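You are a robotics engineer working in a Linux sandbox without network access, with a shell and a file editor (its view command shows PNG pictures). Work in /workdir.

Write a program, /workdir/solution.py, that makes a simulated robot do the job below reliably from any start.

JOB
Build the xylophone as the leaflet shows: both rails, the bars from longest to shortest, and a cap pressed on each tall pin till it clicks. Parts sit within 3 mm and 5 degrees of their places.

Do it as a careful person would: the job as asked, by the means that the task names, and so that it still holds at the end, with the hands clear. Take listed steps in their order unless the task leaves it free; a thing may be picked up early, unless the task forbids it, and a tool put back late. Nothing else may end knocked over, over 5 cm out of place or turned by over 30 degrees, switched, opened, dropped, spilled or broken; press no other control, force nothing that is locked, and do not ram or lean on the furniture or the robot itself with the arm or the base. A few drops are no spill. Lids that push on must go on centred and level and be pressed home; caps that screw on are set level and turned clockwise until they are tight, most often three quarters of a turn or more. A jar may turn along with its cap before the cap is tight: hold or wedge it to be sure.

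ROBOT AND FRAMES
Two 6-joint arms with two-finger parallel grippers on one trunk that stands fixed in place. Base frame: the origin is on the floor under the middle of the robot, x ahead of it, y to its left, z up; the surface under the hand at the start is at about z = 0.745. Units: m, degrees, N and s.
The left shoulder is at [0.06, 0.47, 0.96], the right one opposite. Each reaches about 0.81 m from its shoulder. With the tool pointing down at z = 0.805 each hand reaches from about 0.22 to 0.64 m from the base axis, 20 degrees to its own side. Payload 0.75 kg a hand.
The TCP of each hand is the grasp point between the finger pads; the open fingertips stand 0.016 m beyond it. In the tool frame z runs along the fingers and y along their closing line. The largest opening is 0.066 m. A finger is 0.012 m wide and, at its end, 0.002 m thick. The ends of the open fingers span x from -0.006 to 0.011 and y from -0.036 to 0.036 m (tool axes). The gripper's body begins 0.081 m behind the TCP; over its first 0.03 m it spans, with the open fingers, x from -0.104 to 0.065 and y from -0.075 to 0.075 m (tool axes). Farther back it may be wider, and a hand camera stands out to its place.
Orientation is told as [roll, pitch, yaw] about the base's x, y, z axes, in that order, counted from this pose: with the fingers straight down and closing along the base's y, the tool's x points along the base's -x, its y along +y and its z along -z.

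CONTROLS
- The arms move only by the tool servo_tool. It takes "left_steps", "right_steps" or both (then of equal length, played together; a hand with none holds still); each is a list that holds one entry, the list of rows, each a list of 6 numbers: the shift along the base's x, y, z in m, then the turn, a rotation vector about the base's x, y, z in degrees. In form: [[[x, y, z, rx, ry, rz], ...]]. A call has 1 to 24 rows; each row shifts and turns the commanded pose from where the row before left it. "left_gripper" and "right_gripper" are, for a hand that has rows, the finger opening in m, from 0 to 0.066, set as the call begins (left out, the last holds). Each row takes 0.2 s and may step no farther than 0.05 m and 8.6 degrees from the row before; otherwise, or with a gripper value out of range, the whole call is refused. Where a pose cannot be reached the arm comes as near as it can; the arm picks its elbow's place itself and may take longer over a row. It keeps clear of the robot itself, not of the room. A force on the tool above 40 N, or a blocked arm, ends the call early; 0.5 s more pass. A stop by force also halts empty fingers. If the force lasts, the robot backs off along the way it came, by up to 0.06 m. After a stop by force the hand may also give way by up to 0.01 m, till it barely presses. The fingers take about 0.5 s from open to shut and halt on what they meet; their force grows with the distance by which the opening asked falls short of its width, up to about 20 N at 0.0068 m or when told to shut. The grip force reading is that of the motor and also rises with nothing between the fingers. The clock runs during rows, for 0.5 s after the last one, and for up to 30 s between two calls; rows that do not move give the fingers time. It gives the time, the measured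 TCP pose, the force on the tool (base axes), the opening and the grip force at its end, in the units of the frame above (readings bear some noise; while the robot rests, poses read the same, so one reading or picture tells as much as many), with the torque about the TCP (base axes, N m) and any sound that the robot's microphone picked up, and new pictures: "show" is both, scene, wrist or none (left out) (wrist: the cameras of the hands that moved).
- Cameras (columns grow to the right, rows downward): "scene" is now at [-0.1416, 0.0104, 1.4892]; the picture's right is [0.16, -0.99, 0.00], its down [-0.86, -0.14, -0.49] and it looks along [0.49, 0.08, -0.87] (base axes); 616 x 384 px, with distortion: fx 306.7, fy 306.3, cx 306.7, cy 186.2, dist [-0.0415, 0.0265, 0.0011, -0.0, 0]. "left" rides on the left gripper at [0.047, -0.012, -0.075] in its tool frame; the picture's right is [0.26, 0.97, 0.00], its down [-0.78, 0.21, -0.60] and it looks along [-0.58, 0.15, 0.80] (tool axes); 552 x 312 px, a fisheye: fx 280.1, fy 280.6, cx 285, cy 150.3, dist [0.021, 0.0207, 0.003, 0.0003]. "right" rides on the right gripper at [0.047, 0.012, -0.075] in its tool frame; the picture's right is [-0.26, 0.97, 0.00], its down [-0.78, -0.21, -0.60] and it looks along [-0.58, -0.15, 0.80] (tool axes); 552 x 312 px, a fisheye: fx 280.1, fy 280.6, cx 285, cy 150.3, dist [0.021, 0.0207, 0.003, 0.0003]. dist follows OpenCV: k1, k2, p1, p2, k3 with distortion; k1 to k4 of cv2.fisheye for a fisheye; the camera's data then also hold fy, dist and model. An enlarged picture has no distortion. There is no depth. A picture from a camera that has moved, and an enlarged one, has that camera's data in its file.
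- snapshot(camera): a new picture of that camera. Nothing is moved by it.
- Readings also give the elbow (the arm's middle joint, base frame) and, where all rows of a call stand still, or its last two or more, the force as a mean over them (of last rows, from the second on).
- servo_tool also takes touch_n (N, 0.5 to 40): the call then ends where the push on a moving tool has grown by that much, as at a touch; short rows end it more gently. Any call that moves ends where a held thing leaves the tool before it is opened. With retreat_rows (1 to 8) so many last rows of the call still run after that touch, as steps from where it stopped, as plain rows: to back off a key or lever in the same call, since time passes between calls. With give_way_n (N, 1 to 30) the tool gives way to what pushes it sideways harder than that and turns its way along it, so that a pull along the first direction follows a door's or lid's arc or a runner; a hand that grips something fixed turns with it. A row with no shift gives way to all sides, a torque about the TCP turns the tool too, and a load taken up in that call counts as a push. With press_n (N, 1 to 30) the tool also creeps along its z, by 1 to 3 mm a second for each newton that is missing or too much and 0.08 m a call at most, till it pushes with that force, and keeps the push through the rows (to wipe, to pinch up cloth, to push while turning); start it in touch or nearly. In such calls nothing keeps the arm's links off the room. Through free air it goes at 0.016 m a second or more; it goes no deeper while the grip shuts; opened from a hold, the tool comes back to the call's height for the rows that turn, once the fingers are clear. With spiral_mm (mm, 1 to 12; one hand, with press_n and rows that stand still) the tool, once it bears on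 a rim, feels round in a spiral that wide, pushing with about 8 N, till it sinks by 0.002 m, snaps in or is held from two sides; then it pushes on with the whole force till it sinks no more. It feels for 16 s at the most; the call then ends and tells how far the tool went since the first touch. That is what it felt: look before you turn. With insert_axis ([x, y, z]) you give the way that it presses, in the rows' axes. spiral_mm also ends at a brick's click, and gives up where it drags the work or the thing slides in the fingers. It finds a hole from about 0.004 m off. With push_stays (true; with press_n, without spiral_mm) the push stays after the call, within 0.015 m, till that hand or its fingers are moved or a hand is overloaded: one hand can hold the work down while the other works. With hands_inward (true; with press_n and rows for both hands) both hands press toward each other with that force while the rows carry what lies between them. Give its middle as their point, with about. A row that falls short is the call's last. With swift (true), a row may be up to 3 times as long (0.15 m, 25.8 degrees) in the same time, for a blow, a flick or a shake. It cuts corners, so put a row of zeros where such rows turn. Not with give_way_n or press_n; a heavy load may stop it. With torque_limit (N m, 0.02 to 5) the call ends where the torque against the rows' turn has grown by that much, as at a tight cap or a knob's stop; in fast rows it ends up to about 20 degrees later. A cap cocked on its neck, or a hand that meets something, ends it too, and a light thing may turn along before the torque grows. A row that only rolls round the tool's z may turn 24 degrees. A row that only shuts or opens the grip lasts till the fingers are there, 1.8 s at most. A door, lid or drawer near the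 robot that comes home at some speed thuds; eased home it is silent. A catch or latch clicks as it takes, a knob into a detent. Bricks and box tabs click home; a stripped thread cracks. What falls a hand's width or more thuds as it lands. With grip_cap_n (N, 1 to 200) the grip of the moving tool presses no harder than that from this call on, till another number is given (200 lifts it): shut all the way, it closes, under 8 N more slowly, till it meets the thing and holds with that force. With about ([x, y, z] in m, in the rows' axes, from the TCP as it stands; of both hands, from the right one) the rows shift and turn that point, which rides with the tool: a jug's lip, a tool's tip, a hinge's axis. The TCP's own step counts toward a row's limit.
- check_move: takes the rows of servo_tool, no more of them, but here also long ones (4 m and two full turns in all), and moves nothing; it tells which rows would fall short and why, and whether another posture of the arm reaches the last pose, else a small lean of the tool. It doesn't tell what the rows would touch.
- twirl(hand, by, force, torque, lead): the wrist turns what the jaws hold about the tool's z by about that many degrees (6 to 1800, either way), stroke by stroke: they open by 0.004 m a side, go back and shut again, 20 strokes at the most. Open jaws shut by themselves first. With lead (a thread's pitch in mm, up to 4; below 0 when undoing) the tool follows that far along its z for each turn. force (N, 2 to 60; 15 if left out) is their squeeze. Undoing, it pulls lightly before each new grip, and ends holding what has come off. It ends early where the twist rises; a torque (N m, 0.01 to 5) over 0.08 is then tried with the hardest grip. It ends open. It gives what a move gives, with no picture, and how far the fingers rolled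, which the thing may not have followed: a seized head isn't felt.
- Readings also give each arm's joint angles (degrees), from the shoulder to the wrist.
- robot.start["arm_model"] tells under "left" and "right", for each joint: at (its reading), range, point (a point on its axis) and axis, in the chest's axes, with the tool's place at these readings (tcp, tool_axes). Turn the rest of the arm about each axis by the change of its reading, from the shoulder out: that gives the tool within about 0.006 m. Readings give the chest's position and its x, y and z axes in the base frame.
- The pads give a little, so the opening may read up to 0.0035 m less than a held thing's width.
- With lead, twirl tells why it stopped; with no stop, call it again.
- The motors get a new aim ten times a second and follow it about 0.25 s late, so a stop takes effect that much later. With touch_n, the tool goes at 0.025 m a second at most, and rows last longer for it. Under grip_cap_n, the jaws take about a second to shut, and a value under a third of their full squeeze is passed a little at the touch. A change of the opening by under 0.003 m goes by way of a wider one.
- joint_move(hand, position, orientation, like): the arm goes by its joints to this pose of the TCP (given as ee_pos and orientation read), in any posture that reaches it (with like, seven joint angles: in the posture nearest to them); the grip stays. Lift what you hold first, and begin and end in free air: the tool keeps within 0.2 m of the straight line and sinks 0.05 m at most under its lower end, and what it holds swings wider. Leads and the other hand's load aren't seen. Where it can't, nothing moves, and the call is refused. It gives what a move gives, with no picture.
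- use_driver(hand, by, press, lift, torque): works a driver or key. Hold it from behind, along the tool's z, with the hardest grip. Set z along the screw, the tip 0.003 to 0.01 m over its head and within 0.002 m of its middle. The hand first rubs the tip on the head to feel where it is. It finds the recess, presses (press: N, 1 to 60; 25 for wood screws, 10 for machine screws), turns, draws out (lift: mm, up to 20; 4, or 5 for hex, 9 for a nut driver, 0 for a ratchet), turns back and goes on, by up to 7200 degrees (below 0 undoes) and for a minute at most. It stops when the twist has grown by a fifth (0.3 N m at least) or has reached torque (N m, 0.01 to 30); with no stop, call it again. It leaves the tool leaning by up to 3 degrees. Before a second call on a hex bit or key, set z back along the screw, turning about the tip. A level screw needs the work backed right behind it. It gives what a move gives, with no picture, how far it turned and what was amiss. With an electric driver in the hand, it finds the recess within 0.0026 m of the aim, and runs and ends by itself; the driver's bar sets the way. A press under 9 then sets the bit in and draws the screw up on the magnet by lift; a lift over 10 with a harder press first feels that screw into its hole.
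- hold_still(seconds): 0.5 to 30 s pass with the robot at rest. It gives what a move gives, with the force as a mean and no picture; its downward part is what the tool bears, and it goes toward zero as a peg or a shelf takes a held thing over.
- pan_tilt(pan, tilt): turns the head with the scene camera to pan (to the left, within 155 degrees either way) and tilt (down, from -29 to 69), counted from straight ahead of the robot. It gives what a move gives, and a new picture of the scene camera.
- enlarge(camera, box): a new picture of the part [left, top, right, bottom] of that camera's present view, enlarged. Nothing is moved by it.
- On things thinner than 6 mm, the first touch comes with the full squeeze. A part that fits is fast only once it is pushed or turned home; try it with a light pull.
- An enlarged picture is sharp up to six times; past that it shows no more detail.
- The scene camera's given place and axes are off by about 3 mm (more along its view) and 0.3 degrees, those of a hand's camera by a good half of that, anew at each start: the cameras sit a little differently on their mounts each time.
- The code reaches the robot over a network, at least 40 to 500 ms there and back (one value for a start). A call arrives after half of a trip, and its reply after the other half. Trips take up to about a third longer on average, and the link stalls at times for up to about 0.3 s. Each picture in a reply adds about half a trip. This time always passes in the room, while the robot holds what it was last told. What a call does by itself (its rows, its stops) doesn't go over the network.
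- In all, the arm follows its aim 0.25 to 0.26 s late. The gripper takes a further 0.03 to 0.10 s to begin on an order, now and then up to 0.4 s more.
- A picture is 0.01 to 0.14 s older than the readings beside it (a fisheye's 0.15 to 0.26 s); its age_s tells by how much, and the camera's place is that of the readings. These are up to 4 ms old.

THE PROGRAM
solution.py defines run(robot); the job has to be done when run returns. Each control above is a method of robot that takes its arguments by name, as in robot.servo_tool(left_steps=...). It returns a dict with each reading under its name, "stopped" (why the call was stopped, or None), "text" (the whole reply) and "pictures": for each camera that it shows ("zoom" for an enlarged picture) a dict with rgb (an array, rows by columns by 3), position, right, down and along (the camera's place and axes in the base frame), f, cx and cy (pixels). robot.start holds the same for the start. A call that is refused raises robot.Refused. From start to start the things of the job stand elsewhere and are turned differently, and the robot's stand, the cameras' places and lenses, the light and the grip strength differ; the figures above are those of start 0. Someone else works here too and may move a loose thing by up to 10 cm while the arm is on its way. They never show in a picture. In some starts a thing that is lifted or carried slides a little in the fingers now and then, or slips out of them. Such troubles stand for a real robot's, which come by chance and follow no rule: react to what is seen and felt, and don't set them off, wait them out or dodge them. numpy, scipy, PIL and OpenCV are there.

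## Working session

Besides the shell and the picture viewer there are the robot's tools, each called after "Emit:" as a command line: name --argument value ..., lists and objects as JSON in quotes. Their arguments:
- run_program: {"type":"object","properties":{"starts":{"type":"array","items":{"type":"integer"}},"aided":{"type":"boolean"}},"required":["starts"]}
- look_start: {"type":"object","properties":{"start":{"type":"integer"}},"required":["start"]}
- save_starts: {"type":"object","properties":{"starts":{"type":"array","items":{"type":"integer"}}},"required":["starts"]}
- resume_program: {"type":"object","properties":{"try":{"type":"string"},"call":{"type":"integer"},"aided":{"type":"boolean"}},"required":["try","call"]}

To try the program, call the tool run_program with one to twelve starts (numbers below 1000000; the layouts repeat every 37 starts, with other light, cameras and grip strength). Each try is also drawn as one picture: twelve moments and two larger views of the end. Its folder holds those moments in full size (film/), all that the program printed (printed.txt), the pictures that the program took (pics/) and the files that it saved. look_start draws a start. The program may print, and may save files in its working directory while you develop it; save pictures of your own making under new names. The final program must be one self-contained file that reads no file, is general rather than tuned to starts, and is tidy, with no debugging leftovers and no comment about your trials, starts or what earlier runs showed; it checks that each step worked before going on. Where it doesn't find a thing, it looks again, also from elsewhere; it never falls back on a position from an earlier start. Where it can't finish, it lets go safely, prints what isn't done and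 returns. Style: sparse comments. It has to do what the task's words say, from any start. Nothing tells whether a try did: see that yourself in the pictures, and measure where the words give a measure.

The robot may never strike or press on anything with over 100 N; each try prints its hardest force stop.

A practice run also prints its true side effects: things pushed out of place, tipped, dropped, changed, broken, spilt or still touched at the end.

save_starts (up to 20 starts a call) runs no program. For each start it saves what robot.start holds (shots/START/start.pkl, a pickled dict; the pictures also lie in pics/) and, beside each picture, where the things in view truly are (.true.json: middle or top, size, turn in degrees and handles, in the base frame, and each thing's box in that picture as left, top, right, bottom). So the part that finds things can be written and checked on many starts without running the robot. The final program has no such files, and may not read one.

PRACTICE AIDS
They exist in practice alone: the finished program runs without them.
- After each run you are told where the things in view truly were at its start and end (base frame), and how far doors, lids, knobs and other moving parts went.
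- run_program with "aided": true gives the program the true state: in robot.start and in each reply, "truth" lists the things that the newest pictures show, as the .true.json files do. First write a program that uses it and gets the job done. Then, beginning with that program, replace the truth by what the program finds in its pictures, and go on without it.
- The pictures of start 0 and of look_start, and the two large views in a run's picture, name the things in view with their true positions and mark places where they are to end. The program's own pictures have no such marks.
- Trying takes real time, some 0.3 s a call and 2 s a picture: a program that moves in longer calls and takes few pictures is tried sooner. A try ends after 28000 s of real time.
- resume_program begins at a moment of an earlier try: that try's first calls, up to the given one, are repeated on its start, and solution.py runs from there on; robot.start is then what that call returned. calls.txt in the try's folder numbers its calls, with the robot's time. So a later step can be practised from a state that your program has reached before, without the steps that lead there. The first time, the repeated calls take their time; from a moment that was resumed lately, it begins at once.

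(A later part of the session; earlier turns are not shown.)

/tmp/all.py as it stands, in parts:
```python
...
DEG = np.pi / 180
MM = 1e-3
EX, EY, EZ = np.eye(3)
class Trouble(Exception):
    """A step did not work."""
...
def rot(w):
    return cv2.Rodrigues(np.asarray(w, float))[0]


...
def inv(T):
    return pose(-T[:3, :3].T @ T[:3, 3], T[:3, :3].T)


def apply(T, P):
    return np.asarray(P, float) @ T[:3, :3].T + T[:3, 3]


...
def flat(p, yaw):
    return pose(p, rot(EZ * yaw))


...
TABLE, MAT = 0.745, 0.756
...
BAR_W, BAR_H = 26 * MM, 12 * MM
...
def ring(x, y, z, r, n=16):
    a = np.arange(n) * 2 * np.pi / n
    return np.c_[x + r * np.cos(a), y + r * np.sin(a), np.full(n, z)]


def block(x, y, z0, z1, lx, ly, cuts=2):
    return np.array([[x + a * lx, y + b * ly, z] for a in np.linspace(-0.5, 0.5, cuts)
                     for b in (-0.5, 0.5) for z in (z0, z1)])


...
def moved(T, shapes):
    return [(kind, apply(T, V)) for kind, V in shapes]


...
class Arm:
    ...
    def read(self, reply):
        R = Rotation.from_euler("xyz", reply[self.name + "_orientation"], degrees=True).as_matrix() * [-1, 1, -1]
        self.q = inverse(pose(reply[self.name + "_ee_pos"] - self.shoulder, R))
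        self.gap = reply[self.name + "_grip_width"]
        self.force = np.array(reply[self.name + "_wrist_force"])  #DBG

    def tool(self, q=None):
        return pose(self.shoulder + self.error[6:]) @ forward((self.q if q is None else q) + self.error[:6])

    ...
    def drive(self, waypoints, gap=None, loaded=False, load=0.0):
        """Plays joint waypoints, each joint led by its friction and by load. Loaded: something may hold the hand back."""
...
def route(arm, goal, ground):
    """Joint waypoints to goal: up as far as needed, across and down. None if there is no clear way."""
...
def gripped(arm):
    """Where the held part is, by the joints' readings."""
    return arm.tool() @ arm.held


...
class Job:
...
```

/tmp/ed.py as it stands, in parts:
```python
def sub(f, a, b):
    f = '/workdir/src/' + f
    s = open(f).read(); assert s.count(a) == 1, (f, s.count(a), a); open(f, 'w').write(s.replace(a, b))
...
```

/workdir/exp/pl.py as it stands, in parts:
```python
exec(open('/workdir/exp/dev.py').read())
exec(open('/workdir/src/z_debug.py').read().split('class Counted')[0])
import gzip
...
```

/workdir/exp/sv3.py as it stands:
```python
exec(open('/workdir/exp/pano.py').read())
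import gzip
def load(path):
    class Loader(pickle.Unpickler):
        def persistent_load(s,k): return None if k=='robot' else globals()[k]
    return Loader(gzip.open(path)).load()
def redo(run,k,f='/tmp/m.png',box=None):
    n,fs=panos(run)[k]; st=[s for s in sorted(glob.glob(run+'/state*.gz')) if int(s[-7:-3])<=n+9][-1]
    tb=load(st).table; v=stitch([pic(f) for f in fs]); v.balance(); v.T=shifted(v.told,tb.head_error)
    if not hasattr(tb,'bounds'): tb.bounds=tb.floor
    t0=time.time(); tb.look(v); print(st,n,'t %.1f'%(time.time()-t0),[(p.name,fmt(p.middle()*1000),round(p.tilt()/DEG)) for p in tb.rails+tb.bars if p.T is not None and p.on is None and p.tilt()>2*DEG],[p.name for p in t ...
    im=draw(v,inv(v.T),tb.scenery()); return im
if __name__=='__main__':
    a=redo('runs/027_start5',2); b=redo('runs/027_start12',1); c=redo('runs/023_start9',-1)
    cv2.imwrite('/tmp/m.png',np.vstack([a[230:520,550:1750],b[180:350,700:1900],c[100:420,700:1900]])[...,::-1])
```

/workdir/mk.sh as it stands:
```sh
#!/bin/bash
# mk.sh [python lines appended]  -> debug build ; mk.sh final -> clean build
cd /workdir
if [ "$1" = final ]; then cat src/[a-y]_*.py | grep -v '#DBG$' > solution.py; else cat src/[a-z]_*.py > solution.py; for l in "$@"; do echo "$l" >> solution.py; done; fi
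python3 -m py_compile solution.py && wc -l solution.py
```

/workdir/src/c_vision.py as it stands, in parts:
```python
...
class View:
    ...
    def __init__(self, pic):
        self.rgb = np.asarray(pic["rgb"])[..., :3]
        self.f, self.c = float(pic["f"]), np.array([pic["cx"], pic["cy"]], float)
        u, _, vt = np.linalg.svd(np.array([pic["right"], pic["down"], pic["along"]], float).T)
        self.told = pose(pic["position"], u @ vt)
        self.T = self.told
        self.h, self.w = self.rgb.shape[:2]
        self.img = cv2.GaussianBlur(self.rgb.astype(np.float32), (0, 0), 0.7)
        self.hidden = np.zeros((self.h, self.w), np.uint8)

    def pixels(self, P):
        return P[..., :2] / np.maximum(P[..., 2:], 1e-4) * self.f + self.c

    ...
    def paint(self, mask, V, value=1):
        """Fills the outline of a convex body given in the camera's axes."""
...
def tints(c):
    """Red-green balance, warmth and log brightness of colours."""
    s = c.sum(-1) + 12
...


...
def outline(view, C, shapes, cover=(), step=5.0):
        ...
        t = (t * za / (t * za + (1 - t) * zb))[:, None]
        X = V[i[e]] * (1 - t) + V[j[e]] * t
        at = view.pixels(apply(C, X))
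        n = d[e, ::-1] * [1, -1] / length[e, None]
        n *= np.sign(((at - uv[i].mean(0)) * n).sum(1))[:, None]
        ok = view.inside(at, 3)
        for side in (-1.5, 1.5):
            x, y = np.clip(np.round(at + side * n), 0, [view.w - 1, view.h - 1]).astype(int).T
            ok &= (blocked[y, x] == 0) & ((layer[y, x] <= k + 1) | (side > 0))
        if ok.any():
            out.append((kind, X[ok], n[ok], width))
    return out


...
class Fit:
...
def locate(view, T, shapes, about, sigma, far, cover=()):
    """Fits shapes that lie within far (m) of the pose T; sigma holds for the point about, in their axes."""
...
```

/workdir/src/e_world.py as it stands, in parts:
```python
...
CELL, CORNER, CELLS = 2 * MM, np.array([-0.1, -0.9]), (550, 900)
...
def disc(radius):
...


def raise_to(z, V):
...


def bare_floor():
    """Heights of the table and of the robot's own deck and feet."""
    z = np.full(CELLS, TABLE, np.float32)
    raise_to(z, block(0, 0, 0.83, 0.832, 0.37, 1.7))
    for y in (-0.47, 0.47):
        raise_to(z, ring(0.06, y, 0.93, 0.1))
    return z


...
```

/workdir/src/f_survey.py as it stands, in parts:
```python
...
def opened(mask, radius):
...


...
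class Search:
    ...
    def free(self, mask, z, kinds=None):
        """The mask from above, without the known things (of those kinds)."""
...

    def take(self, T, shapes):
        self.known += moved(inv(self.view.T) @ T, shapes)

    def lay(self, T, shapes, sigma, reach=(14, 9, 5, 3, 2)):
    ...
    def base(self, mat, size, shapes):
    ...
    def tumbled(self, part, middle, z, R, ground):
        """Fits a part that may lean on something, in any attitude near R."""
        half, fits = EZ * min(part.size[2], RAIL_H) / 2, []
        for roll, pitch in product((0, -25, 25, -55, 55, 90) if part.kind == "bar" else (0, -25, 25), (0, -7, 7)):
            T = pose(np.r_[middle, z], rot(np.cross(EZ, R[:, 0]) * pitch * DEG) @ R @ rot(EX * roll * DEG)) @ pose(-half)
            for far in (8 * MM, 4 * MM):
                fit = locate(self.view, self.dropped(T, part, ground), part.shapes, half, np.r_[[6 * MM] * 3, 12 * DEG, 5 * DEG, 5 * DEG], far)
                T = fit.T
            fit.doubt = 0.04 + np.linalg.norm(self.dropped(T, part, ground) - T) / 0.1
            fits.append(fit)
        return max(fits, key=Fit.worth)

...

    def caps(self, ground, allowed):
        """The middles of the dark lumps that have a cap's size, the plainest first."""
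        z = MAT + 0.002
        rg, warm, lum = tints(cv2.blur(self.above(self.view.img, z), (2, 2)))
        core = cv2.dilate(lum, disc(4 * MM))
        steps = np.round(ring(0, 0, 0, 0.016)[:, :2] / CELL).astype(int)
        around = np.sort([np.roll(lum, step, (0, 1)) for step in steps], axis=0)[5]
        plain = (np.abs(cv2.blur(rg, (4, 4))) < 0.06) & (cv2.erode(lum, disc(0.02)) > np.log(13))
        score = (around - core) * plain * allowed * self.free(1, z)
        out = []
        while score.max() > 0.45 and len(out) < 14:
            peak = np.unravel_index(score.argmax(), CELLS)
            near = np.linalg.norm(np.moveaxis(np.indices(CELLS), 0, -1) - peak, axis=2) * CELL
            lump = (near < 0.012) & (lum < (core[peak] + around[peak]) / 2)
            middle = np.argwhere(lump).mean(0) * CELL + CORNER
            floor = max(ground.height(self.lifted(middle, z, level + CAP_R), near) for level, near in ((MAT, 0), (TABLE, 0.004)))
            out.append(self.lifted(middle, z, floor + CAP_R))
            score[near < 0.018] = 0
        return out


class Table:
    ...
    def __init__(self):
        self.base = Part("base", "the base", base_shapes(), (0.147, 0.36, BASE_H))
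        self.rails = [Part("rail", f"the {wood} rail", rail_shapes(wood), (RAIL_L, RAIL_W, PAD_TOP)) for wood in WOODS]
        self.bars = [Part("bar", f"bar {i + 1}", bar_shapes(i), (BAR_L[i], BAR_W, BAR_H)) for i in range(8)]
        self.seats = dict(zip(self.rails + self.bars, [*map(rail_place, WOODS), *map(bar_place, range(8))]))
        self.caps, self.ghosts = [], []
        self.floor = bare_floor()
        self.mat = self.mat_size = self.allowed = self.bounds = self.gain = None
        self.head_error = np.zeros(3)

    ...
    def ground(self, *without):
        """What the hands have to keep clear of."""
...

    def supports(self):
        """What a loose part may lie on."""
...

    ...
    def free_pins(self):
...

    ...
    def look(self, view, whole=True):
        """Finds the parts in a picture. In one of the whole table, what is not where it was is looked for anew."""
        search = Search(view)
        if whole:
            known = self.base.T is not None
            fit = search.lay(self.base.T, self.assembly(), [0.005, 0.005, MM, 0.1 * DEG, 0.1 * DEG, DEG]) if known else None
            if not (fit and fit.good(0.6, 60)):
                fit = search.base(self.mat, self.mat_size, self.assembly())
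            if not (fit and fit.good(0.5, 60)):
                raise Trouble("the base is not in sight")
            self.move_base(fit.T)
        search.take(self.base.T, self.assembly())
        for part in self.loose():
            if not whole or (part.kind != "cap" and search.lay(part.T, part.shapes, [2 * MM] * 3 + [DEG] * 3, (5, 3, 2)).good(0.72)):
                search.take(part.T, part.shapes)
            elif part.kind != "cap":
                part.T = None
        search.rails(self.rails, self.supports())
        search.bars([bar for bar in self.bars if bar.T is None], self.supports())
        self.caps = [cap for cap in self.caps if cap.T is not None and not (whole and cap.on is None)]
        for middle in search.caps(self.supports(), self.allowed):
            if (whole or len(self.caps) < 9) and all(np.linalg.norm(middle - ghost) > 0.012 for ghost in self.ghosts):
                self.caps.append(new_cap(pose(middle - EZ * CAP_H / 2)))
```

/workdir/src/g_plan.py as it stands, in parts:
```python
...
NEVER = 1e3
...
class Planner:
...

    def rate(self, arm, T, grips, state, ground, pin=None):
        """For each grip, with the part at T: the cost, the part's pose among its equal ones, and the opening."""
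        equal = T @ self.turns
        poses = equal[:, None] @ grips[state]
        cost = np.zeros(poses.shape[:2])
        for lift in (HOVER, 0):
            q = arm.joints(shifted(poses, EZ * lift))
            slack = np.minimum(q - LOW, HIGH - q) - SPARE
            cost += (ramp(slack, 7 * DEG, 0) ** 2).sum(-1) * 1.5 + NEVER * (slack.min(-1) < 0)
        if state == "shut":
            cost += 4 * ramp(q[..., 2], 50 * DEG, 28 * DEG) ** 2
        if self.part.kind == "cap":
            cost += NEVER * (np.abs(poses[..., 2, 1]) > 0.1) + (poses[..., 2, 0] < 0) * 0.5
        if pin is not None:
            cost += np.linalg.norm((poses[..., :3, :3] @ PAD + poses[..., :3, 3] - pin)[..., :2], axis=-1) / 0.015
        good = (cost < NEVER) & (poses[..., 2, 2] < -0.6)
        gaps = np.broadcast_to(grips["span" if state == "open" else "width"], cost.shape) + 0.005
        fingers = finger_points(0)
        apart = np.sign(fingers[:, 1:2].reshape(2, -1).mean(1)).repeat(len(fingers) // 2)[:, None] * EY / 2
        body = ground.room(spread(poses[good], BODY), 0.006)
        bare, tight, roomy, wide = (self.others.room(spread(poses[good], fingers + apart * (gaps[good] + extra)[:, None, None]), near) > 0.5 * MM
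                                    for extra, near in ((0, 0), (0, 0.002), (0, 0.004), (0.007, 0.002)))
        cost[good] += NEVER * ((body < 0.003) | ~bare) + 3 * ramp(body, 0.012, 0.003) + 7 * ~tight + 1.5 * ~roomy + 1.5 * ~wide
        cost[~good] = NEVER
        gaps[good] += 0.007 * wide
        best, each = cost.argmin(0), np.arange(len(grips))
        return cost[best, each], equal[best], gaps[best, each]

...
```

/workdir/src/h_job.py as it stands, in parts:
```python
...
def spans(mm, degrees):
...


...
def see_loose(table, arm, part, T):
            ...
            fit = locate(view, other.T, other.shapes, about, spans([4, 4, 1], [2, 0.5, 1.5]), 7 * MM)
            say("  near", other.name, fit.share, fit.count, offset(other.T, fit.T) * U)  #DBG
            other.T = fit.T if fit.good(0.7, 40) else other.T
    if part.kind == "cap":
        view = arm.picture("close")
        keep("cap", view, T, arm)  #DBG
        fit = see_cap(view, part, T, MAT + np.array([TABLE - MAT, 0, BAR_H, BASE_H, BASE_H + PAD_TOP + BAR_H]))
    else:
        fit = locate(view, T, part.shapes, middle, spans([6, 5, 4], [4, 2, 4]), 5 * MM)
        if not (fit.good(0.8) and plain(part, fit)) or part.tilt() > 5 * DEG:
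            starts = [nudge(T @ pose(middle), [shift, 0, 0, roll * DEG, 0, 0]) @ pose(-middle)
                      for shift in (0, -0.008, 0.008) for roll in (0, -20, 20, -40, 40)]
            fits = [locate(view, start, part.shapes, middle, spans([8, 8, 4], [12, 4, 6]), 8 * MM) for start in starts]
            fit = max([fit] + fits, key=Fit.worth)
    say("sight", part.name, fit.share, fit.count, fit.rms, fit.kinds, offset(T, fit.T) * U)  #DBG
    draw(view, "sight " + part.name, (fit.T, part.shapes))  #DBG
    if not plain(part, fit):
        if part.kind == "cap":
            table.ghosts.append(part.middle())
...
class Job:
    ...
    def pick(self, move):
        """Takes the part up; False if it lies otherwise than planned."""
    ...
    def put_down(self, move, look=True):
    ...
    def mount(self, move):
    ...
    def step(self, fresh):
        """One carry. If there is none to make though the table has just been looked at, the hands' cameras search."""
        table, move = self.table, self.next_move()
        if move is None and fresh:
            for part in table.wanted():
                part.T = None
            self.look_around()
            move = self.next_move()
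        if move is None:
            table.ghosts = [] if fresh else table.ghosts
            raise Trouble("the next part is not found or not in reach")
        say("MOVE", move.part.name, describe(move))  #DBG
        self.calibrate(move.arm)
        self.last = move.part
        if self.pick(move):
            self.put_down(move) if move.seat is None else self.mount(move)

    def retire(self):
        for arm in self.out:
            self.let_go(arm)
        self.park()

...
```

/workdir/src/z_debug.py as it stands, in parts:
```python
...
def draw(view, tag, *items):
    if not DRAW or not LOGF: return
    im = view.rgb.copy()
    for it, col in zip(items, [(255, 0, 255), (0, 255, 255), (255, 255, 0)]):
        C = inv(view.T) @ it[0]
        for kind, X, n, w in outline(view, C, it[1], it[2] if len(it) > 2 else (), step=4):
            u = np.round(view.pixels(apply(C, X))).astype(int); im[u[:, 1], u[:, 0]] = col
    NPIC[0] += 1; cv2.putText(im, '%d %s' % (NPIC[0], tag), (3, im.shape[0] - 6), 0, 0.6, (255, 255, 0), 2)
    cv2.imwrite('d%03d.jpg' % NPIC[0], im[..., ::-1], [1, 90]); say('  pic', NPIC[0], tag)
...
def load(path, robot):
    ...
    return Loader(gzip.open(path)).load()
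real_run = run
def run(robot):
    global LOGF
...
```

```bash
cd /workdir; cat > /tmp/e.py <<'E'
exec(open('/workdir/exp/ed.py').read())
sub('c_vision.py','''        self.hidden = np.zeros((self.h, self.w), np.uint8)
''','''        self.hidden = np.zeros((self.h, self.w), np.uint8)
        # Where other bars lie, against which a bar's edge does not show.
        self.backdrop = self.hidden.copy()
''')
sub('c_vision.py','''            ok &= (blocked[y, x] == 0) & ((layer[y, x] <= k + 1) | (side > 0))
''','''            ok &= (blocked[y, x] == 0) & ((layer[y, x] <= k + 1) | (side > 0)) & ((view.backdrop[y, x] == 0) | (kind != "red"))
''')
sub('e_world.py','''    raise_to(z, block(0, 0, 0.83, 0.832, 0.37, 1.7))''','''    raise_to(z, block(0, 0, 0, 0.845, 0.37, 1.7))''')
sub('e_world.py','''ring(0.06, y, 0.93, 0.1)''','''ring(0.06, y, 0.93, 0.13)''')
sub('f_survey.py','''        self.known += moved(inv(self.view.T) @ T, shapes)
''','''        for kind, V in moved(inv(self.view.T) @ T, shapes):
            self.known.append((kind, V))
            if kind == "red":
                self.view.paint(self.view.backdrop, V)
''')
sub('f_survey.py','''(0, -7, 7)):''','''(0, -8, 8, -19, 19)):''')
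sub('f_survey.py','''    def caps(self, ground, allowed):''','''    def crossing(self, bar, ground):
        """Finds a bar that lies partly on others, where its outline holds the most red that they do not account for."""
        z, red, options = MAT + BAR_H / 2, tints(self.view.img)[0] > 0.18, []
        bare = cv2.morphologyEx(self.free(red, z, []).astype(np.uint8), cv2.MORPH_CLOSE, disc(6 * MM)) == 0
        gain = (opened(self.free(red, z, ["red"]), 2 * MM) - 1.5 * bare).astype(np.float32)
        for yaw in np.arange(0, 180, 3) * DEG:
            corners = np.round(apply(flat(0, yaw), bar.body)[:, 1::-1] / CELL + 50).astype(np.int32)
            score = cv2.filter2D(gain, -1, cv2.fillConvexPoly(np.zeros((101, 101), np.float32), cv2.convexHull(corners), 1))
            options.append((score.max() * CELL ** 2, yaw, np.unravel_index(score.argmax(), CELLS)))
        area, yaw, at = max(options)
        if area > 0.0003:
            middle = np.array(at) * CELL + CORNER
            fit = max((way(bar, middle, z, rot(EZ * yaw), ground) for way in (self.lying, self.tumbled)), key=Fit.worth)
            say("  crossing", bar.name, area * 1e6, fit.share, fit.count, fit.doubt, fit.kinds)  #DBG
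            if fit.good(0.5, 20):
                bar.T = fit.T
                self.take(bar.T, bar.shapes)

    def caps(self, ground, allowed):''')
sub('f_survey.py','''        self.caps = [cap for cap in self.caps if cap.T''','''        for bar in self.bars:
            if bar.T is None:
                search.crossing(bar, self.supports())
        self.caps = [cap for cap in self.caps if cap.T''')
sub('f_survey.py','''        self.caps, self.ghosts = [], []
''','''        self.caps, self.ghosts, self.mishaps = [], [], []
''')
sub('g_plan.py','''    def rate(self, arm, T, grips, state, ground, pin=None):''','''    def rate(self, arm, T, grips, state, ground, pin=None):''')
sub('g_plan.py','''        good = (cost < NEVER)''','''        for M in self.table.mishaps:
            turn = 3 - (poses[..., :3, :3] * M[:3, :3]).sum((-1, -2))
            cost += 2.5 * np.exp(-((poses[..., :2, 3] - M[:2, 3]) ** 2).sum(-1) / 0.04 ** 2 - turn / 0.15)
        good = (cost < NEVER)''')
sub('h_job.py','''        if self.pick(move):
            self.put_down(move) if move.seat is None else self.mount(move)
''','''        try:
            if self.pick(move):
                self.put_down(move) if move.seat is None else self.mount(move)
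        except Trouble:
            table.mishaps.append(move.arm.tool())
            raise
''')
sub('h_job.py','''    else:
        fit = locate(view, T, part.shapes, middle, spans([6, 5, 4], [4, 2, 4]), 5 * MM)
''','''    else:
        for bar in table.bars:
            if bar is not part and bar.T is not None:
                view.paint(view.backdrop, apply(inv(view.T) @ bar.T, bar.body))
        fit = locate(view, T, part.shapes, middle, spans([6, 5, 4], [4, 2, 4]), 5 * MM)
''')
E
cat exp/ed.py; python3 /tmp/e.py; cat > /tmp/t.py <<'E'
exec(open('/workdir/exp/sv3.py').read().split("if __name__")[0])
say=print
a=redo('runs/028_start0',1)
cv2.imwrite('/tmp/m.png',cv2.resize(a[300:600,600:1000],None,fx=2,fy=2)[...,::-1])
E
python3 /tmp/t.py
```

```text
def sub(f, a, b):
    f = '/workdir/src/' + f
    s = open(f).read(); assert s.count(a) == 1, (f, s.count(a), a); open(f, 'w').write(s.replace(a, b))
def between(f, a, b, new):
    f = '/workdir/src/' + f
    s = open(f).read(); i = s.index(a); j = s.index(b, i) if b else len(s); open(f, 'w').write(s[:i] + new + s[j:])
  crossing bar 2 2916.0 0.9850746268656716 66 0.00413032341788859 {np.str_('red'): np.float64(0.9767441860465116), np.str_('hole'): np.float64(1.0)}
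runs/028_start0/state0147.gz 165 t 8.2 [('bar 2', '[387.9 265.1 770.9]', 9), ('bar 7', '[668.5 -335.4 757.3]', 8)] [] 8
```

View /tmp/m.png

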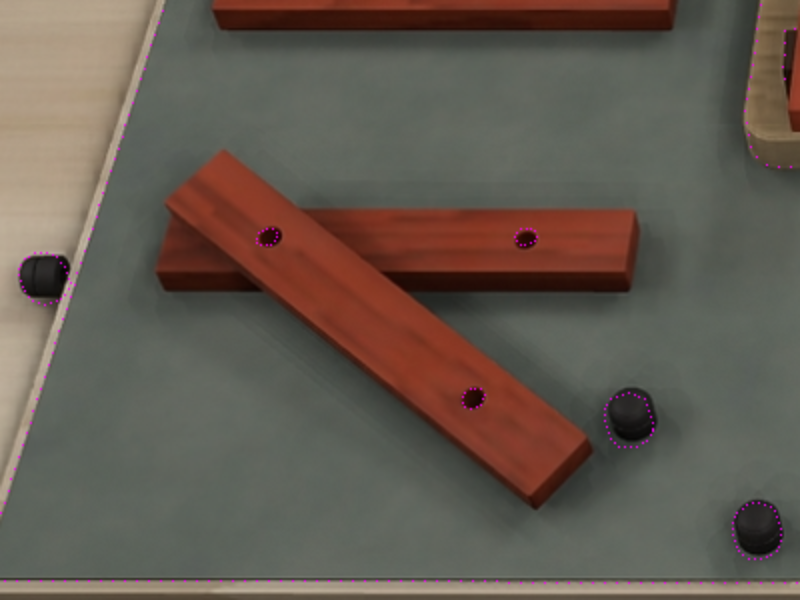

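```bash
cd /workdir; cat > /tmp/e.py <<'E'
exec(open('/workdir/exp/ed.py').read())
sub('f_survey.py','''            if fit.good(0.5, 20):''','''            if fit.good(0.5, 20) and fit.kinds.get("red", 0) > 0.5:''')
sub('z_debug.py','''    im = view.rgb.copy()
''','''    im = view.rgb.copy(); view = copy.copy(view); view.backdrop = view.backdrop * 0
''')
sub('z_debug.py','''real_run = run
''','''def dropper(chance, seed=0):
    real, done, rng = Job.drive_to, set(), []
    def drive_to(self, arm, T, gap=None):
        if not rng: rng.append(np.random.default_rng(seed + int(abs(self.robot.start['left_ee_pos'][0] * 1e4 + self.table.base.T[0, 3] * 1e6))))
        part = arm.part
        if part and not arm.refusals:
            key = part.name + str(len(self.table.free_pins()))
            if key not in done and (done.add(key) or rng[0].random() < chance[part.kind]):
                way = route(arm, T, self.table.ground(part)); k = rng[0].integers(1, len(way) + 1)
                arm.drive(way[:k]); say('DROP', part.name, k, len(way), gripped(arm)[:3, 3] * 1000); arm.part = part.T = None
                arm.drive([arm.q] * 3, gap=min(arm.width + 0.012, 0.06)); raise Trouble('test drop')
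        return real(self, arm, T, gap)
    Job.drive_to = drive_to
real_run = run
''')
E
python3 /tmp/e.py; ./mk.sh 'dropper(dict(rail=0.4,bar=0.55,cap=0.4))'
```

```text
2115 solution.py
```

Emit:
run_program --starts '[2,4,7,8,10,11,13,17]'

```text
start 2: the program ran to its end; ended at 0 s after 0 calls; force stops 0; side effects: none; picture: runs/030_start2/film.png
truly, at the start (base frame, m): xylophone base middle [0.542, -0.016, 0.772], turned -91.0 degrees; walnut pin rail middle [0.372, -0.014, 0.776], turned -91.0 degrees; maple pin rail middle [0.424, -0.045, 0.771], turned 84.0 degrees; longest padauk bar middle [0.605, 0.283, 0.762], turned -91.0 degrees; second padauk bar middle [0.491, 0.281, 0.762], turned -91.0 degrees; third padauk bar middle [0.548, 0.276, 0.762], turned -91.0 degrees; fourth padauk bar middle [0.422, 0.388, 0.762], turned 97.0 degrees; fifth padauk bar middle [0.579, -0.399, 0.762], turned -178.0 degrees; sixth padauk bar middle [0.426, -0.311, 0.762], turned -85.0 degrees; seventh padauk bar middle [0.676, -0.306, 0.758], turned -151.0 degrees; shortest padauk bar middle [0.382, -0.433, 0.758], turned -161.0 degrees; pin cap middle [0.311, 0.14, 0.763], turned 76.0 degrees; pin cap middle [0.359, 0.213, 0.763], turned 140.0 degrees; pin cap middle [0.286, 0.284, 0.752], turned -163.0 degrees; pin cap middle [0.341, 0.343, 0.763], turned -95.0 degrees; pin cap middle [0.296, -0.352, 0.752], turned 90.0 degrees
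truly, at the end (base frame, m): xylophone base middle [0.542, -0.016, 0.772], turned -91.0 degrees; walnut pin rail middle [0.372, -0.014, 0.776], turned -91.0 degrees; maple pin rail middle [0.424, -0.045, 0.771], turned 84.0 degrees; longest padauk bar middle [0.605, 0.283, 0.762], turned -91.0 degrees; second padauk bar middle [0.491, 0.281, 0.762], turned -91.0 degrees; third padauk bar middle [0.548, 0.276, 0.762], turned -91.0 degrees; fourth padauk bar middle [0.422, 0.388, 0.762], turned 97.0 degrees; fifth padauk bar middle [0.579, -0.399, 0.762], turned -178.0 degrees; sixth padauk bar middle [0.426, -0.311, 0.762], turned -85.0 degrees; seventh padauk bar middle [0.676, -0.306, 0.758], turned -151.0 degrees; shortest padauk bar middle [0.382, -0.433, 0.758], turned -161.0 degrees; pin cap middle [0.311, 0.14, 0.763], turned 76.0 degrees; pin cap middle [0.359, 0.213, 0.763], turned 140.0 degrees; pin cap middle [0.286, 0.284, 0.752], turned -163.0 degrees; pin cap middle [0.341, 0.343, 0.763], turned -95.0 degrees; pin cap middle [0.296, -0.352, 0.752], turned 90.0 degrees
Looking again: 'NoneType' object is not subscriptable
Looking again: 'NoneType' object is not subscriptable
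Looking again: 'NoneType' object is not subscriptable
Looking again: 'NoneType' object is not subscriptable
Looking again: 'NoneType' object is not subscriptable
Looking again: 'NoneType' object is not subscriptable
Looking again: 'NoneType' object is not subscriptable
Looking again: 'NoneType' object is not subscriptable
While drawing back: 'NoneType' object is not subscriptable
While drawing back: 'NoneType' object is not subscriptable
While drawing back: 'NoneType' object is not subscriptable
While drawing back: 'NoneType' object is not subscriptable
Not fitted: the maple rail, the walnut rail, bar 1, bar 2, bar 3, bar 4, bar 5, bar 6, bar 7, bar 8, 8 of the caps

start 4: the program ran to its end; ended at 0 s after 0 calls; force stops 0; side effects: none; picture: runs/030_start4/film.png
truly, at the start (base frame, m): xylophone base middle [0.535, -0.02, 0.772], turned -90.0 degrees; walnut pin rail middle [0.365, -0.02, 0.776], turned -90.0 degrees; maple pin rail middle [0.418, -0.02, 0.771], turned -90.0 degrees; longest padauk bar middle [0.62, 0.303, 0.762], turned 103.0 degrees; second padauk bar middle [0.481, 0.276, 0.762], turned -90.0 degrees; third padauk bar middle [0.538, 0.273, 0.762], turned -90.0 degrees; fourth padauk bar middle [0.424, 0.269, 0.762], turned -90.0 degrees; fifth padauk bar middle [0.69, -0.306, 0.757], turned -41.0 degrees; sixth padauk bar middle [0.491, -0.306, 0.762], turned -27.0 degrees; seventh padauk bar middle [0.595, -0.298, 0.762], turned -90.0 degrees; shortest padauk bar middle [0.348, -0.369, 0.762], turned -130.0 degrees; pin cap middle [0.311, -0.046, 0.763], turned -18.0 degrees; pin cap middle [0.515, 0.388, 0.752], turned -69.0 degrees; pin cap middle [0.323, 0.328, 0.763], turned -92.0 degrees; pin cap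 middle [0.445, 0.402, 0.752], turned 80.0 degrees; pin cap middle [0.292, 0.041, 0.752], turned -92.0 degrees
truly, at the end (base frame, m): xylophone base middle [0.535, -0.02, 0.772], turned -90.0 degrees; walnut pin rail middle [0.365, -0.02, 0.776], turned -90.0 degrees; maple pin rail middle [0.418, -0.02, 0.771], turned -90.0 degrees; longest padauk bar middle [0.62, 0.303, 0.762], turned 103.0 degrees; second padauk bar middle [0.481, 0.276, 0.762], turned -90.0 degrees; third padauk bar middle [0.538, 0.273, 0.762], turned -90.0 degrees; fourth padauk bar middle [0.424, 0.269, 0.762], turned -90.0 degrees; fifth padauk bar middle [0.69, -0.306, 0.757], turned -41.0 degrees; sixth padauk bar middle [0.491, -0.306, 0.762], turned -27.0 degrees; seventh padauk bar middle [0.595, -0.298, 0.762], turned -90.0 degrees; shortest padauk bar middle [0.348, -0.369, 0.762], turned -130.0 degrees; pin cap middle [0.311, -0.046, 0.763], turned -18.0 degrees; pin cap middle [0.515, 0.388, 0.752], turned -69.0 degrees; pin cap middle [0.323, 0.328, 0.763], turned -92.0 degrees; pin cap middle [0.445, 0.402, 0.752], turned 80.0 degrees; pin cap middle [0.292, 0.041, 0.752], turned -92.0 degrees
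Looking again: 'NoneType' object is not subscriptable
Looking again: 'NoneType' object is not subscriptable
Looking again: 'NoneType' object is not subscriptable
Looking again: 'NoneType' object is not subscriptable
Looking again: 'NoneType' object is not subscriptable
Looking again: 'NoneType' object is not subscriptable
Looking again: 'NoneType' object is not subscriptable
Looking again: 'NoneType' object is not subscriptable
While drawing back: 'NoneType' object is not subscriptable
While drawing back: 'NoneType' object is not subscriptable
While drawing back: 'NoneType' object is not subscriptable
While drawing back: 'NoneType' object is not subscriptable
Not fitted: the maple rail, the walnut rail, bar 1, bar 2, bar 3, bar 4, bar 5, bar 6, bar 7, bar 8, 8 of the caps

start 7: the program ran to its end; ended at 0 s after 0 calls; force stops 0; side effects: none; picture: runs/030_start7/film.png
truly, at the start (base frame, m): xylophone base middle [0.531, 0.005, 0.772], turned -89.0 degrees; walnut pin rail middle [0.361, 0.001, 0.776], turned -89.0 degrees; maple pin rail middle [0.414, 0.002, 0.771], turned -89.0 degrees; longest padauk bar middle [0.56, 0.252, 0.762], turned 4.0 degrees; second padauk bar middle [0.489, 0.381, 0.762], turned -75.0 degrees; third padauk bar middle [0.355, 0.404, 0.762], turned -100.0 degrees; fourth padauk bar middle [0.413, 0.291, 0.762], turned -89.0 degrees; fifth padauk bar middle [0.535, -0.336, 0.762], turned -91.0 degrees; sixth padauk bar middle [0.426, -0.28, 0.762], turned -89.0 degrees; seventh padauk bar middle [0.597, -0.272, 0.762], turned -89.0 degrees; shortest padauk bar middle [0.294, -0.314, 0.757], turned -89.0 degrees; pin cap middle [0.625, 0.074, 0.763], turned -36.0 degrees; pin cap middle [0.314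, -0.036, 0.763], turned 32.0 degrees; pin cap middle [0.29, 0.449, 0.752], turned -42.0 degrees; pin cap middle [0.278, 0.34, 0.752], turned -21.0 degrees; pin cap middle [0.484, -0.361, 0.763], turned -96.0 degrees
truly, at the end (base frame, m): xylophone base middle [0.531, 0.005, 0.772], turned -89.0 degrees; walnut pin rail middle [0.361, 0.001, 0.776], turned -89.0 degrees; maple pin rail middle [0.414, 0.002, 0.771], turned -89.0 degrees; longest padauk bar middle [0.56, 0.252, 0.762], turned 4.0 degrees; second padauk bar middle [0.489, 0.381, 0.762], turned -75.0 degrees; third padauk bar middle [0.355, 0.404, 0.762], turned -100.0 degrees; fourth padauk bar middle [0.413, 0.291, 0.762], turned -89.0 degrees; fifth padauk bar middle [0.535, -0.336, 0.762], turned -91.0 degrees; sixth padauk bar middle [0.426, -0.28, 0.762], turned -89.0 degrees; seventh padauk bar middle [0.597, -0.272, 0.762], turned -89.0 degrees; shortest padauk bar middle [0.294, -0.314, 0.757], turned -89.0 degrees; pin cap middle [0.625, 0.074, 0.763], turned -36.0 degrees; pin cap middle [0.314, -0.036, 0.763], turned 32.0 degrees; pin cap middle [0.29, 0.449, 0.752], turned -42.0 degrees; pin cap middle [0.278, 0.34, 0.752], turned -21.0 degrees; pin cap middle [0.484, -0.361, 0.763], turned -96.0 degrees
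Looking again: 'NoneType' object is not subscriptable
Looking again: 'NoneType' object is not subscriptable
Looking again: 'NoneType' object is not subscriptable
Looking again: 'NoneType' object is not subscriptable
Looking again: 'NoneType' object is not subscriptable
Looking again: 'NoneType' object is not subscriptable
Looking again: 'NoneType' object is not subscriptable
Looking again: 'NoneType' object is not subscriptable
While drawing back: 'NoneType' object is not subscriptable
While drawing back: 'NoneType' object is not subscriptable
While drawing back: 'NoneType' object is not subscriptable
While drawing back: 'NoneType' object is not subscriptable
Not fitted: the maple rail, the walnut rail, bar 1, bar 2, bar 3, bar 4, bar 5, bar 6, bar 7, bar 8, 8 of the caps

start 8: the program ran to its end; ended at 0 s after 0 calls; force stops 0; side effects: none; picture: runs/030_start8/film.png
truly, at the start (base frame, m): xylophone base middle [0.535, 0.03, 0.772], turned -90.0 degrees; walnut pin rail middle [0.349, 0.038, 0.776], turned 90.0 degrees; maple pin rail middle [0.418, 0.03, 0.771], turned -90.0 degrees; longest padauk bar middle [0.595, 0.33, 0.762], turned -90.0 degrees; second padauk bar middle [0.428, 0.448, 0.757], turned 8.0 degrees; third padauk bar middle [0.538, 0.323, 0.762], turned -90.0 degrees; fourth padauk bar middle [0.424, 0.319, 0.762], turned -90.0 degrees; fifth padauk bar middle [0.545, -0.353, 0.762], turned 3.0 degrees; sixth padauk bar middle [0.367, -0.213, 0.762], turned 76.0 degrees; seventh padauk bar middle [0.546, -0.224, 0.762], turned -162.0 degrees; shortest padauk bar middle [0.296, -0.247, 0.761], turned -98.0 degrees; pin cap middle [0.479, 0.246, 0.763], turned 97.0 degrees; pin cap middle [0.317, 0.018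, 0.763], turned -72.0 degrees; pin cap middle [0.285, 0.23, 0.752], turned -118.0 degrees; pin cap middle [0.315, 0.29, 0.763], turned -106.0 degrees; pin cap middle [0.655, -0.237, 0.752], turned 165.0 degrees
truly, at the end (base frame, m): xylophone base middle [0.535, 0.03, 0.772], turned -90.0 degrees; walnut pin rail middle [0.349, 0.038, 0.776], turned 90.0 degrees; maple pin rail middle [0.418, 0.03, 0.771], turned -90.0 degrees; longest padauk bar middle [0.595, 0.33, 0.762], turned -90.0 degrees; second padauk bar middle [0.428, 0.448, 0.757], turned 8.0 degrees; third padauk bar middle [0.538, 0.323, 0.762], turned -90.0 degrees; fourth padauk bar middle [0.424, 0.319, 0.762], turned -90.0 degrees; fifth padauk bar middle [0.545, -0.353, 0.762], turned 3.0 degrees; sixth padauk bar middle [0.367, -0.213, 0.762], turned 76.0 degrees; seventh padauk bar middle [0.546, -0.224, 0.762], turned -162.0 degrees; shortest padauk bar middle [0.296, -0.247, 0.761], turned -98.0 degrees; pin cap middle [0.479, 0.246, 0.763], turned 97.0 degrees; pin cap middle [0.317, 0.018, 0.763], turned -72.0 degrees; pin cap middle [0.285, 0.23, 0.752], turned -118.0 degrees; pin cap middle [0.315, 0.29, 0.763], turned -106.0 degrees; pin cap middle [0.655, -0.237, 0.752], turned 165.0 degrees
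Looking again: 'NoneType' object is not subscriptable
Looking again: 'NoneType' object is not subscriptable
Looking again: 'NoneType' object is not subscriptable
Looking again: 'NoneType' object is not subscriptable
Looking again: 'NoneType' object is not subscriptable
Looking again: 'NoneType' object is not subscriptable
Looking again: 'NoneType' object is not subscriptable
Looking again: 'NoneType' object is not subscriptable
While drawing back: 'NoneType' object is not subscriptable
While drawing back: 'NoneType' object is not subscriptable
While drawing back: 'NoneType' object is not subscriptable
While drawing back: 'NoneType' object is not subscriptable
Not fitted: the maple rail, the walnut rail, bar 1, bar 2, bar 3, bar 4, bar 5, bar 6, bar 7, bar 8, 8 of the caps

start 10: the program ran to its end; ended at 0 s after 0 calls; force stops 0; side effects: none; picture: runs/030_start10/film.png
truly, at the start (base frame, m): xylophone base middle [0.523, 0.063, 0.772], turned -90.0 degrees; walnut pin rail middle [0.289, 0.191, 0.776], turned 90.0 degrees; maple pin rail middle [0.406, 0.062, 0.771], turned -90.0 degrees; longest padauk bar middle [0.582, 0.363, 0.762], turned -90.0 degrees; second padauk bar middle [0.468, 0.359, 0.762], turned -90.0 degrees; third padauk bar middle [0.528, 0.406, 0.762], turned -83.0 degrees; fourth padauk bar middle [0.387, 0.378, 0.762], turned 119.0 degrees; fifth padauk bar middle [0.526, -0.223, 0.762], turned -90.0 degrees; sixth padauk bar middle [0.292, -0.112, 0.762], turned -79.0 degrees; seventh padauk bar middle [0.588, -0.246, 0.762], turned 109.0 degrees; shortest padauk bar middle [0.469, -0.212, 0.762], turned -90.0 degrees; pin cap middle [0.362, 0.113, 0.763], turned 60.0 degrees; pin cap middle [0.396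, 0.503, 0.752], turned -75.0 degrees; pin cap middle [0.663, 0.437, 0.752], turned 23.0 degrees; pin cap middle [0.325, 0.209, 0.763], turned 115.0 degrees; pin cap middle [0.307, -0.345, 0.752], turned 1.0 degrees
truly, at the end (base frame, m): xylophone base middle [0.523, 0.063, 0.772], turned -90.0 degrees; walnut pin rail middle [0.289, 0.191, 0.776], turned 90.0 degrees; maple pin rail middle [0.406, 0.062, 0.771], turned -90.0 degrees; longest padauk bar middle [0.582, 0.363, 0.762], turned -90.0 degrees; second padauk bar middle [0.468, 0.359, 0.762], turned -90.0 degrees; third padauk bar middle [0.528, 0.406, 0.762], turned -83.0 degrees; fourth padauk bar middle [0.387, 0.378, 0.762], turned 119.0 degrees; fifth padauk bar middle [0.526, -0.223, 0.762], turned -90.0 degrees; sixth padauk bar middle [0.292, -0.112, 0.762], turned -79.0 degrees; seventh padauk bar middle [0.588, -0.246, 0.762], turned 109.0 degrees; shortest padauk bar middle [0.469, -0.212, 0.762], turned -90.0 degrees; pin cap middle [0.362, 0.113, 0.763], turned 60.0 degrees; pin cap middle [0.396, 0.503, 0.752], turned -75.0 degrees; pin cap middle [0.663, 0.437, 0.752], turned 23.0 degrees; pin cap middle [0.325, 0.209, 0.763], turned 115.0 degrees; pin cap middle [0.307, -0.345, 0.752], turned 1.0 degrees
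Looking again: 'NoneType' object is not subscriptable
Looking again: 'NoneType' object is not subscriptable
Looking again: 'NoneType' object is not subscriptable
Looking again: 'NoneType' object is not subscriptable
Looking again: 'NoneType' object is not subscriptable
Looking again: 'NoneType' object is not subscriptable
Looking again: 'NoneType' object is not subscriptable
Looking again: 'NoneType' object is not subscriptable
While drawing back: 'NoneType' object is not subscriptable
While drawing back: 'NoneType' object is not subscriptable
While drawing back: 'NoneType' object is not subscriptable
While drawing back: 'NoneType' object is not subscriptable
Not fitted: the maple rail, the walnut rail, bar 1, bar 2, bar 3, bar 4, bar 5, bar 6, bar 7, bar 8, 8 of the caps

start 11: the program ran to its end; ended at 0 s after 0 calls; force stops 0; side effects: none; picture: runs/030_start11/film.png
truly, at the start (base frame, m): xylophone base middle [0.555, -0.026, 0.772], turned -96.0 degrees; walnut pin rail middle [0.365, -0.02, 0.776], turned -90.0 degrees; maple pin rail middle [0.418, -0.02, 0.771], turned -90.0 degrees; longest padauk bar middle [0.292, 0.228, 0.758], turned 90.0 degrees; second padauk bar middle [0.481, 0.276, 0.762], turned -90.0 degrees; third padauk bar middle [0.551, 0.308, 0.762], turned 87.0 degrees; fourth padauk bar middle [0.357, 0.261, 0.762], turned 89.0 degrees; fifth padauk bar middle [0.538, -0.305, 0.762], turned -90.0 degrees; sixth padauk bar middle [0.457, -0.445, 0.751], turned -3.0 degrees; seventh padauk bar middle [0.584, -0.335, 0.762], turned -84.0 degrees; shortest padauk bar middle [0.426, -0.264, 0.762], turned 92.0 degrees; pin cap middle [0.306, -0.013, 0.763], turned -41.0 degrees; pin cap middle [0.479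, 0.429, 0.752], turned -148.0 degrees; pin cap middle [0.382, 0.377, 0.763], turned -14.0 degrees; pin cap middle [0.611, 0.292, 0.763], turned -105.0 degrees; pin cap middle [0.336, -0.314, 0.763], turned -83.0 degrees
truly, at the end (base frame, m): xylophone base middle [0.555, -0.026, 0.772], turned -96.0 degrees; walnut pin rail middle [0.365, -0.02, 0.776], turned -90.0 degrees; maple pin rail middle [0.418, -0.02, 0.771], turned -90.0 degrees; longest padauk bar middle [0.292, 0.228, 0.758], turned 90.0 degrees; second padauk bar middle [0.481, 0.276, 0.762], turned -90.0 degrees; third padauk bar middle [0.551, 0.308, 0.762], turned 87.0 degrees; fourth padauk bar middle [0.357, 0.261, 0.762], turned 89.0 degrees; fifth padauk bar middle [0.538, -0.305, 0.762], turned -90.0 degrees; sixth padauk bar middle [0.457, -0.445, 0.751], turned -3.0 degrees; seventh padauk bar middle [0.584, -0.335, 0.762], turned -84.0 degrees; shortest padauk bar middle [0.426, -0.264, 0.762], turned 92.0 degrees; pin cap middle [0.306, -0.013, 0.763], turned -41.0 degrees; pin cap middle [0.479, 0.429, 0.752], turned -148.0 degrees; pin cap middle [0.382, 0.377, 0.763], turned -14.0 degrees; pin cap middle [0.611, 0.292, 0.763], turned -105.0 degrees; pin cap middle [0.336, -0.314, 0.763], turned -83.0 degrees
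Looking again: 'NoneType' object is not subscriptable
Looking again: 'NoneType' object is not subscriptable
Looking again: 'NoneType' object is not subscriptable
Looking again: 'NoneType' object is not subscriptable
Looking again: 'NoneType' object is not subscriptable
Looking again: 'NoneType' object is not subscriptable
Looking again: 'NoneType' object is not subscriptable
Looking again: 'NoneType' object is not subscriptable
While drawing back: 'NoneType' object is not subscriptable
While drawing back: 'NoneType' object is not subscriptable
While drawing back: 'NoneType' object is not subscriptable
While drawing back: 'NoneType' object is not subscriptable
Not fitted: the maple rail, the walnut rail, bar 1, bar 2, bar 3, bar 4, bar 5, bar 6, bar 7, bar 8, 8 of the caps

start 13: the program ran to its end; ended at 0 s after 0 calls; force stops 0; side effects: none; picture: runs/030_start13/film.png
truly, at the start (base frame, m): xylophone base middle [0.485, 0.08, 0.772], turned -90.0 degrees; walnut pin rail middle [0.315, 0.08, 0.776], turned -90.0 degrees; maple pin rail middle [0.368, 0.08, 0.771], turned -90.0 degrees; longest padauk bar middle [0.545, 0.38, 0.762], turned -90.0 degrees; second padauk bar middle [0.431, 0.376, 0.762], turned -90.0 degrees; third padauk bar middle [0.587, 0.303, 0.762], turned 89.0 degrees; fourth padauk bar middle [0.297, 0.437, 0.762], turned -89.0 degrees; fifth padauk bar middle [0.665, -0.249, 0.751], turned -112.0 degrees; sixth padauk bar middle [0.374, -0.202, 0.762], turned -90.0 degrees; seventh padauk bar middle [0.48, -0.202, 0.762], turned 24.0 degrees; shortest padauk bar middle [0.462, -0.306, 0.762], turned -175.0 degrees; pin cap middle [0.282, 0.139, 0.763], turned -127.0 degrees; pin cap middle [0.39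, 0.489, 0.752], turned 83.0 degrees; pin cap middle [0.323, 0.312, 0.763], turned -41.0 degrees; pin cap middle [0.611, 0.423, 0.752], turned -100.0 degrees; pin cap middle [0.296, -0.298, 0.763], turned -78.0 degrees
truly, at the end (base frame, m): xylophone base middle [0.485, 0.08, 0.772], turned -90.0 degrees; walnut pin rail middle [0.315, 0.08, 0.776], turned -90.0 degrees; maple pin rail middle [0.368, 0.08, 0.771], turned -90.0 degrees; longest padauk bar middle [0.545, 0.38, 0.762], turned -90.0 degrees; second padauk bar middle [0.431, 0.376, 0.762], turned -90.0 degrees; third padauk bar middle [0.587, 0.303, 0.762], turned 89.0 degrees; fourth padauk bar middle [0.297, 0.437, 0.762], turned -89.0 degrees; fifth padauk bar middle [0.665, -0.249, 0.751], turned -112.0 degrees; sixth padauk bar middle [0.374, -0.202, 0.762], turned -90.0 degrees; seventh padauk bar middle [0.48, -0.202, 0.762], turned 24.0 degrees; shortest padauk bar middle [0.462, -0.306, 0.762], turned -175.0 degrees; pin cap middle [0.282, 0.139, 0.763], turned -127.0 degrees; pin cap middle [0.39, 0.489, 0.752], turned 83.0 degrees; pin cap middle [0.323, 0.312, 0.763], turned -41.0 degrees; pin cap middle [0.611, 0.423, 0.752], turned -100.0 degrees; pin cap middle [0.296, -0.298, 0.763], turned -78.0 degrees
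Looking again: 'NoneType' object is not subscriptable
Looking again: 'NoneType' object is not subscriptable
Looking again: 'NoneType' object is not subscriptable
Looking again: 'NoneType' object is not subscriptable
Looking again: 'NoneType' object is not subscriptable
Looking again: 'NoneType' object is not subscriptable
Looking again: 'NoneType' object is not subscriptable
Looking again: 'NoneType' object is not subscriptable
While drawing back: 'NoneType' object is not subscriptable
While drawing back: 'NoneType' object is not subscriptable
While drawing back: 'NoneType' object is not subscriptable
While drawing back: 'NoneType' object is not subscriptable
Not fitted: the maple rail, the walnut rail, bar 1, bar 2, bar 3, bar 4, bar 5, bar 6, bar 7, bar 8, 8 of the caps

start 17: the program ran to its end; ended at 0 s after 0 calls; force stops 0; side effects: none; picture: runs/030_start17/film.png
truly, at the start (base frame, m): xylophone base middle [0.535, -0.02, 0.772], turned -90.0 degrees; walnut pin rail middle [0.365, -0.02, 0.776], turned -90.0 degrees; maple pin rail middle [0.418, -0.02, 0.771], turned -90.0 degrees; longest padauk bar middle [0.602, 0.323, 0.762], turned 92.0 degrees; second padauk bar middle [0.481, 0.276, 0.762], turned -90.0 degrees; third padauk bar middle [0.294, 0.388, 0.758], turned -99.0 degrees; fourth padauk bar middle [0.424, 0.269, 0.762], turned -90.0 degrees; fifth padauk bar middle [0.538, -0.305, 0.762], turned -90.0 degrees; sixth padauk bar middle [0.424, -0.302, 0.762], turned -90.0 degrees; seventh padauk bar middle [0.382, -0.434, 0.759], turned -165.0 degrees; shortest padauk bar middle [0.481, -0.294, 0.762], turned -90.0 degrees; pin cap middle [0.67, 0.12, 0.752], turned 37.0 degrees; pin cap middle [0.291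, 0.126, 0.752], turned 51.0 degrees; pin cap middle [0.331, 0.242, 0.763], turned 165.0 degrees; pin cap middle [0.517, -0.412, 0.763], turned 46.0 degrees; pin cap middle [0.309, -0.302, 0.763], turned -84.0 degrees
truly, at the end (base frame, m): xylophone base middle [0.535, -0.02, 0.772], turned -90.0 degrees; walnut pin rail middle [0.365, -0.02, 0.776], turned -90.0 degrees; maple pin rail middle [0.418, -0.02, 0.771], turned -90.0 degrees; longest padauk bar middle [0.602, 0.323, 0.762], turned 92.0 degrees; second padauk bar middle [0.481, 0.276, 0.762], turned -90.0 degrees; third padauk bar middle [0.294, 0.388, 0.758], turned -99.0 degrees; fourth padauk bar middle [0.424, 0.269, 0.762], turned -90.0 degrees; fifth padauk bar middle [0.538, -0.305, 0.762], turned -90.0 degrees; sixth padauk bar middle [0.424, -0.302, 0.762], turned -90.0 degrees; seventh padauk bar middle [0.382, -0.434, 0.759], turned -165.0 degrees; shortest padauk bar middle [0.481, -0.294, 0.762], turned -90.0 degrees; pin cap middle [0.67, 0.12, 0.752], turned 37.0 degrees; pin cap middle [0.291, 0.126, 0.752], turned 51.0 degrees; pin cap middle [0.331, 0.242, 0.763], turned 165.0 degrees; pin cap middle [0.517, -0.412, 0.763], turned 46.0 degrees; pin cap middle [0.309, -0.302, 0.763], turned -84.0 degrees
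Looking again: 'NoneType' object is not subscriptable
Looking again: 'NoneType' object is not subscriptable
Looking again: 'NoneType' object is not subscriptable
Looking again: 'NoneType' object is not subscriptable
Looking again: 'NoneType' object is not subscriptable
Looking again: 'NoneType' object is not subscriptable
Looking again: 'NoneType' object is not subscriptable
Looking again: 'NoneType' object is not subscriptable
While drawing back: 'NoneType' object is not subscriptable
While drawing back: 'NoneType' object is not subscriptable
While drawing back: 'NoneType' object is not subscriptable
While drawing back: 'NoneType' object is not subscriptable
Not fitted: the maple rail, the walnut rail, bar 1, bar 2, bar 3, bar 4, bar 5, bar 6, bar 7, bar 8, 8 of the caps
```

```bash
cd /workdir; cat > /tmp/e.py <<'E'
exec(open('/workdir/exp/ed.py').read())
sub('z_debug.py'''  ''',''  '''''',"") if 0 else None
E
python3 - <<'E'
exec(open('/workdir/exp/ed.py').read())
sub('z_debug.py',"""self.robot.start['left_ee_pos'][0] * 1e4 + self.table.base.T[0, 3] * 1e6""","""self.robot.start['left_ee_pos'][0] * 1e4 + int(np.asarray(self.robot.start['pictures']['scene']['rgb']).sum())""")
E
./mk.sh 'dropper(dict(rail=0.4,bar=0.55,cap=0.4))'; python3 - <<'E'
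import pickle,os
os.chdir('/tmp'); ns={}; exec(open('/workdir/solution.py').read(),ns)
class R:
    start=pickle.load(open('/workdir/shots/0/start.pkl','rb')); Refused=Exception
    def servo_tool(s,**k): raise SystemExit('servo ok')
ns['run'](R())
E
```

```text
2115 solution.py
exit servo ok
```

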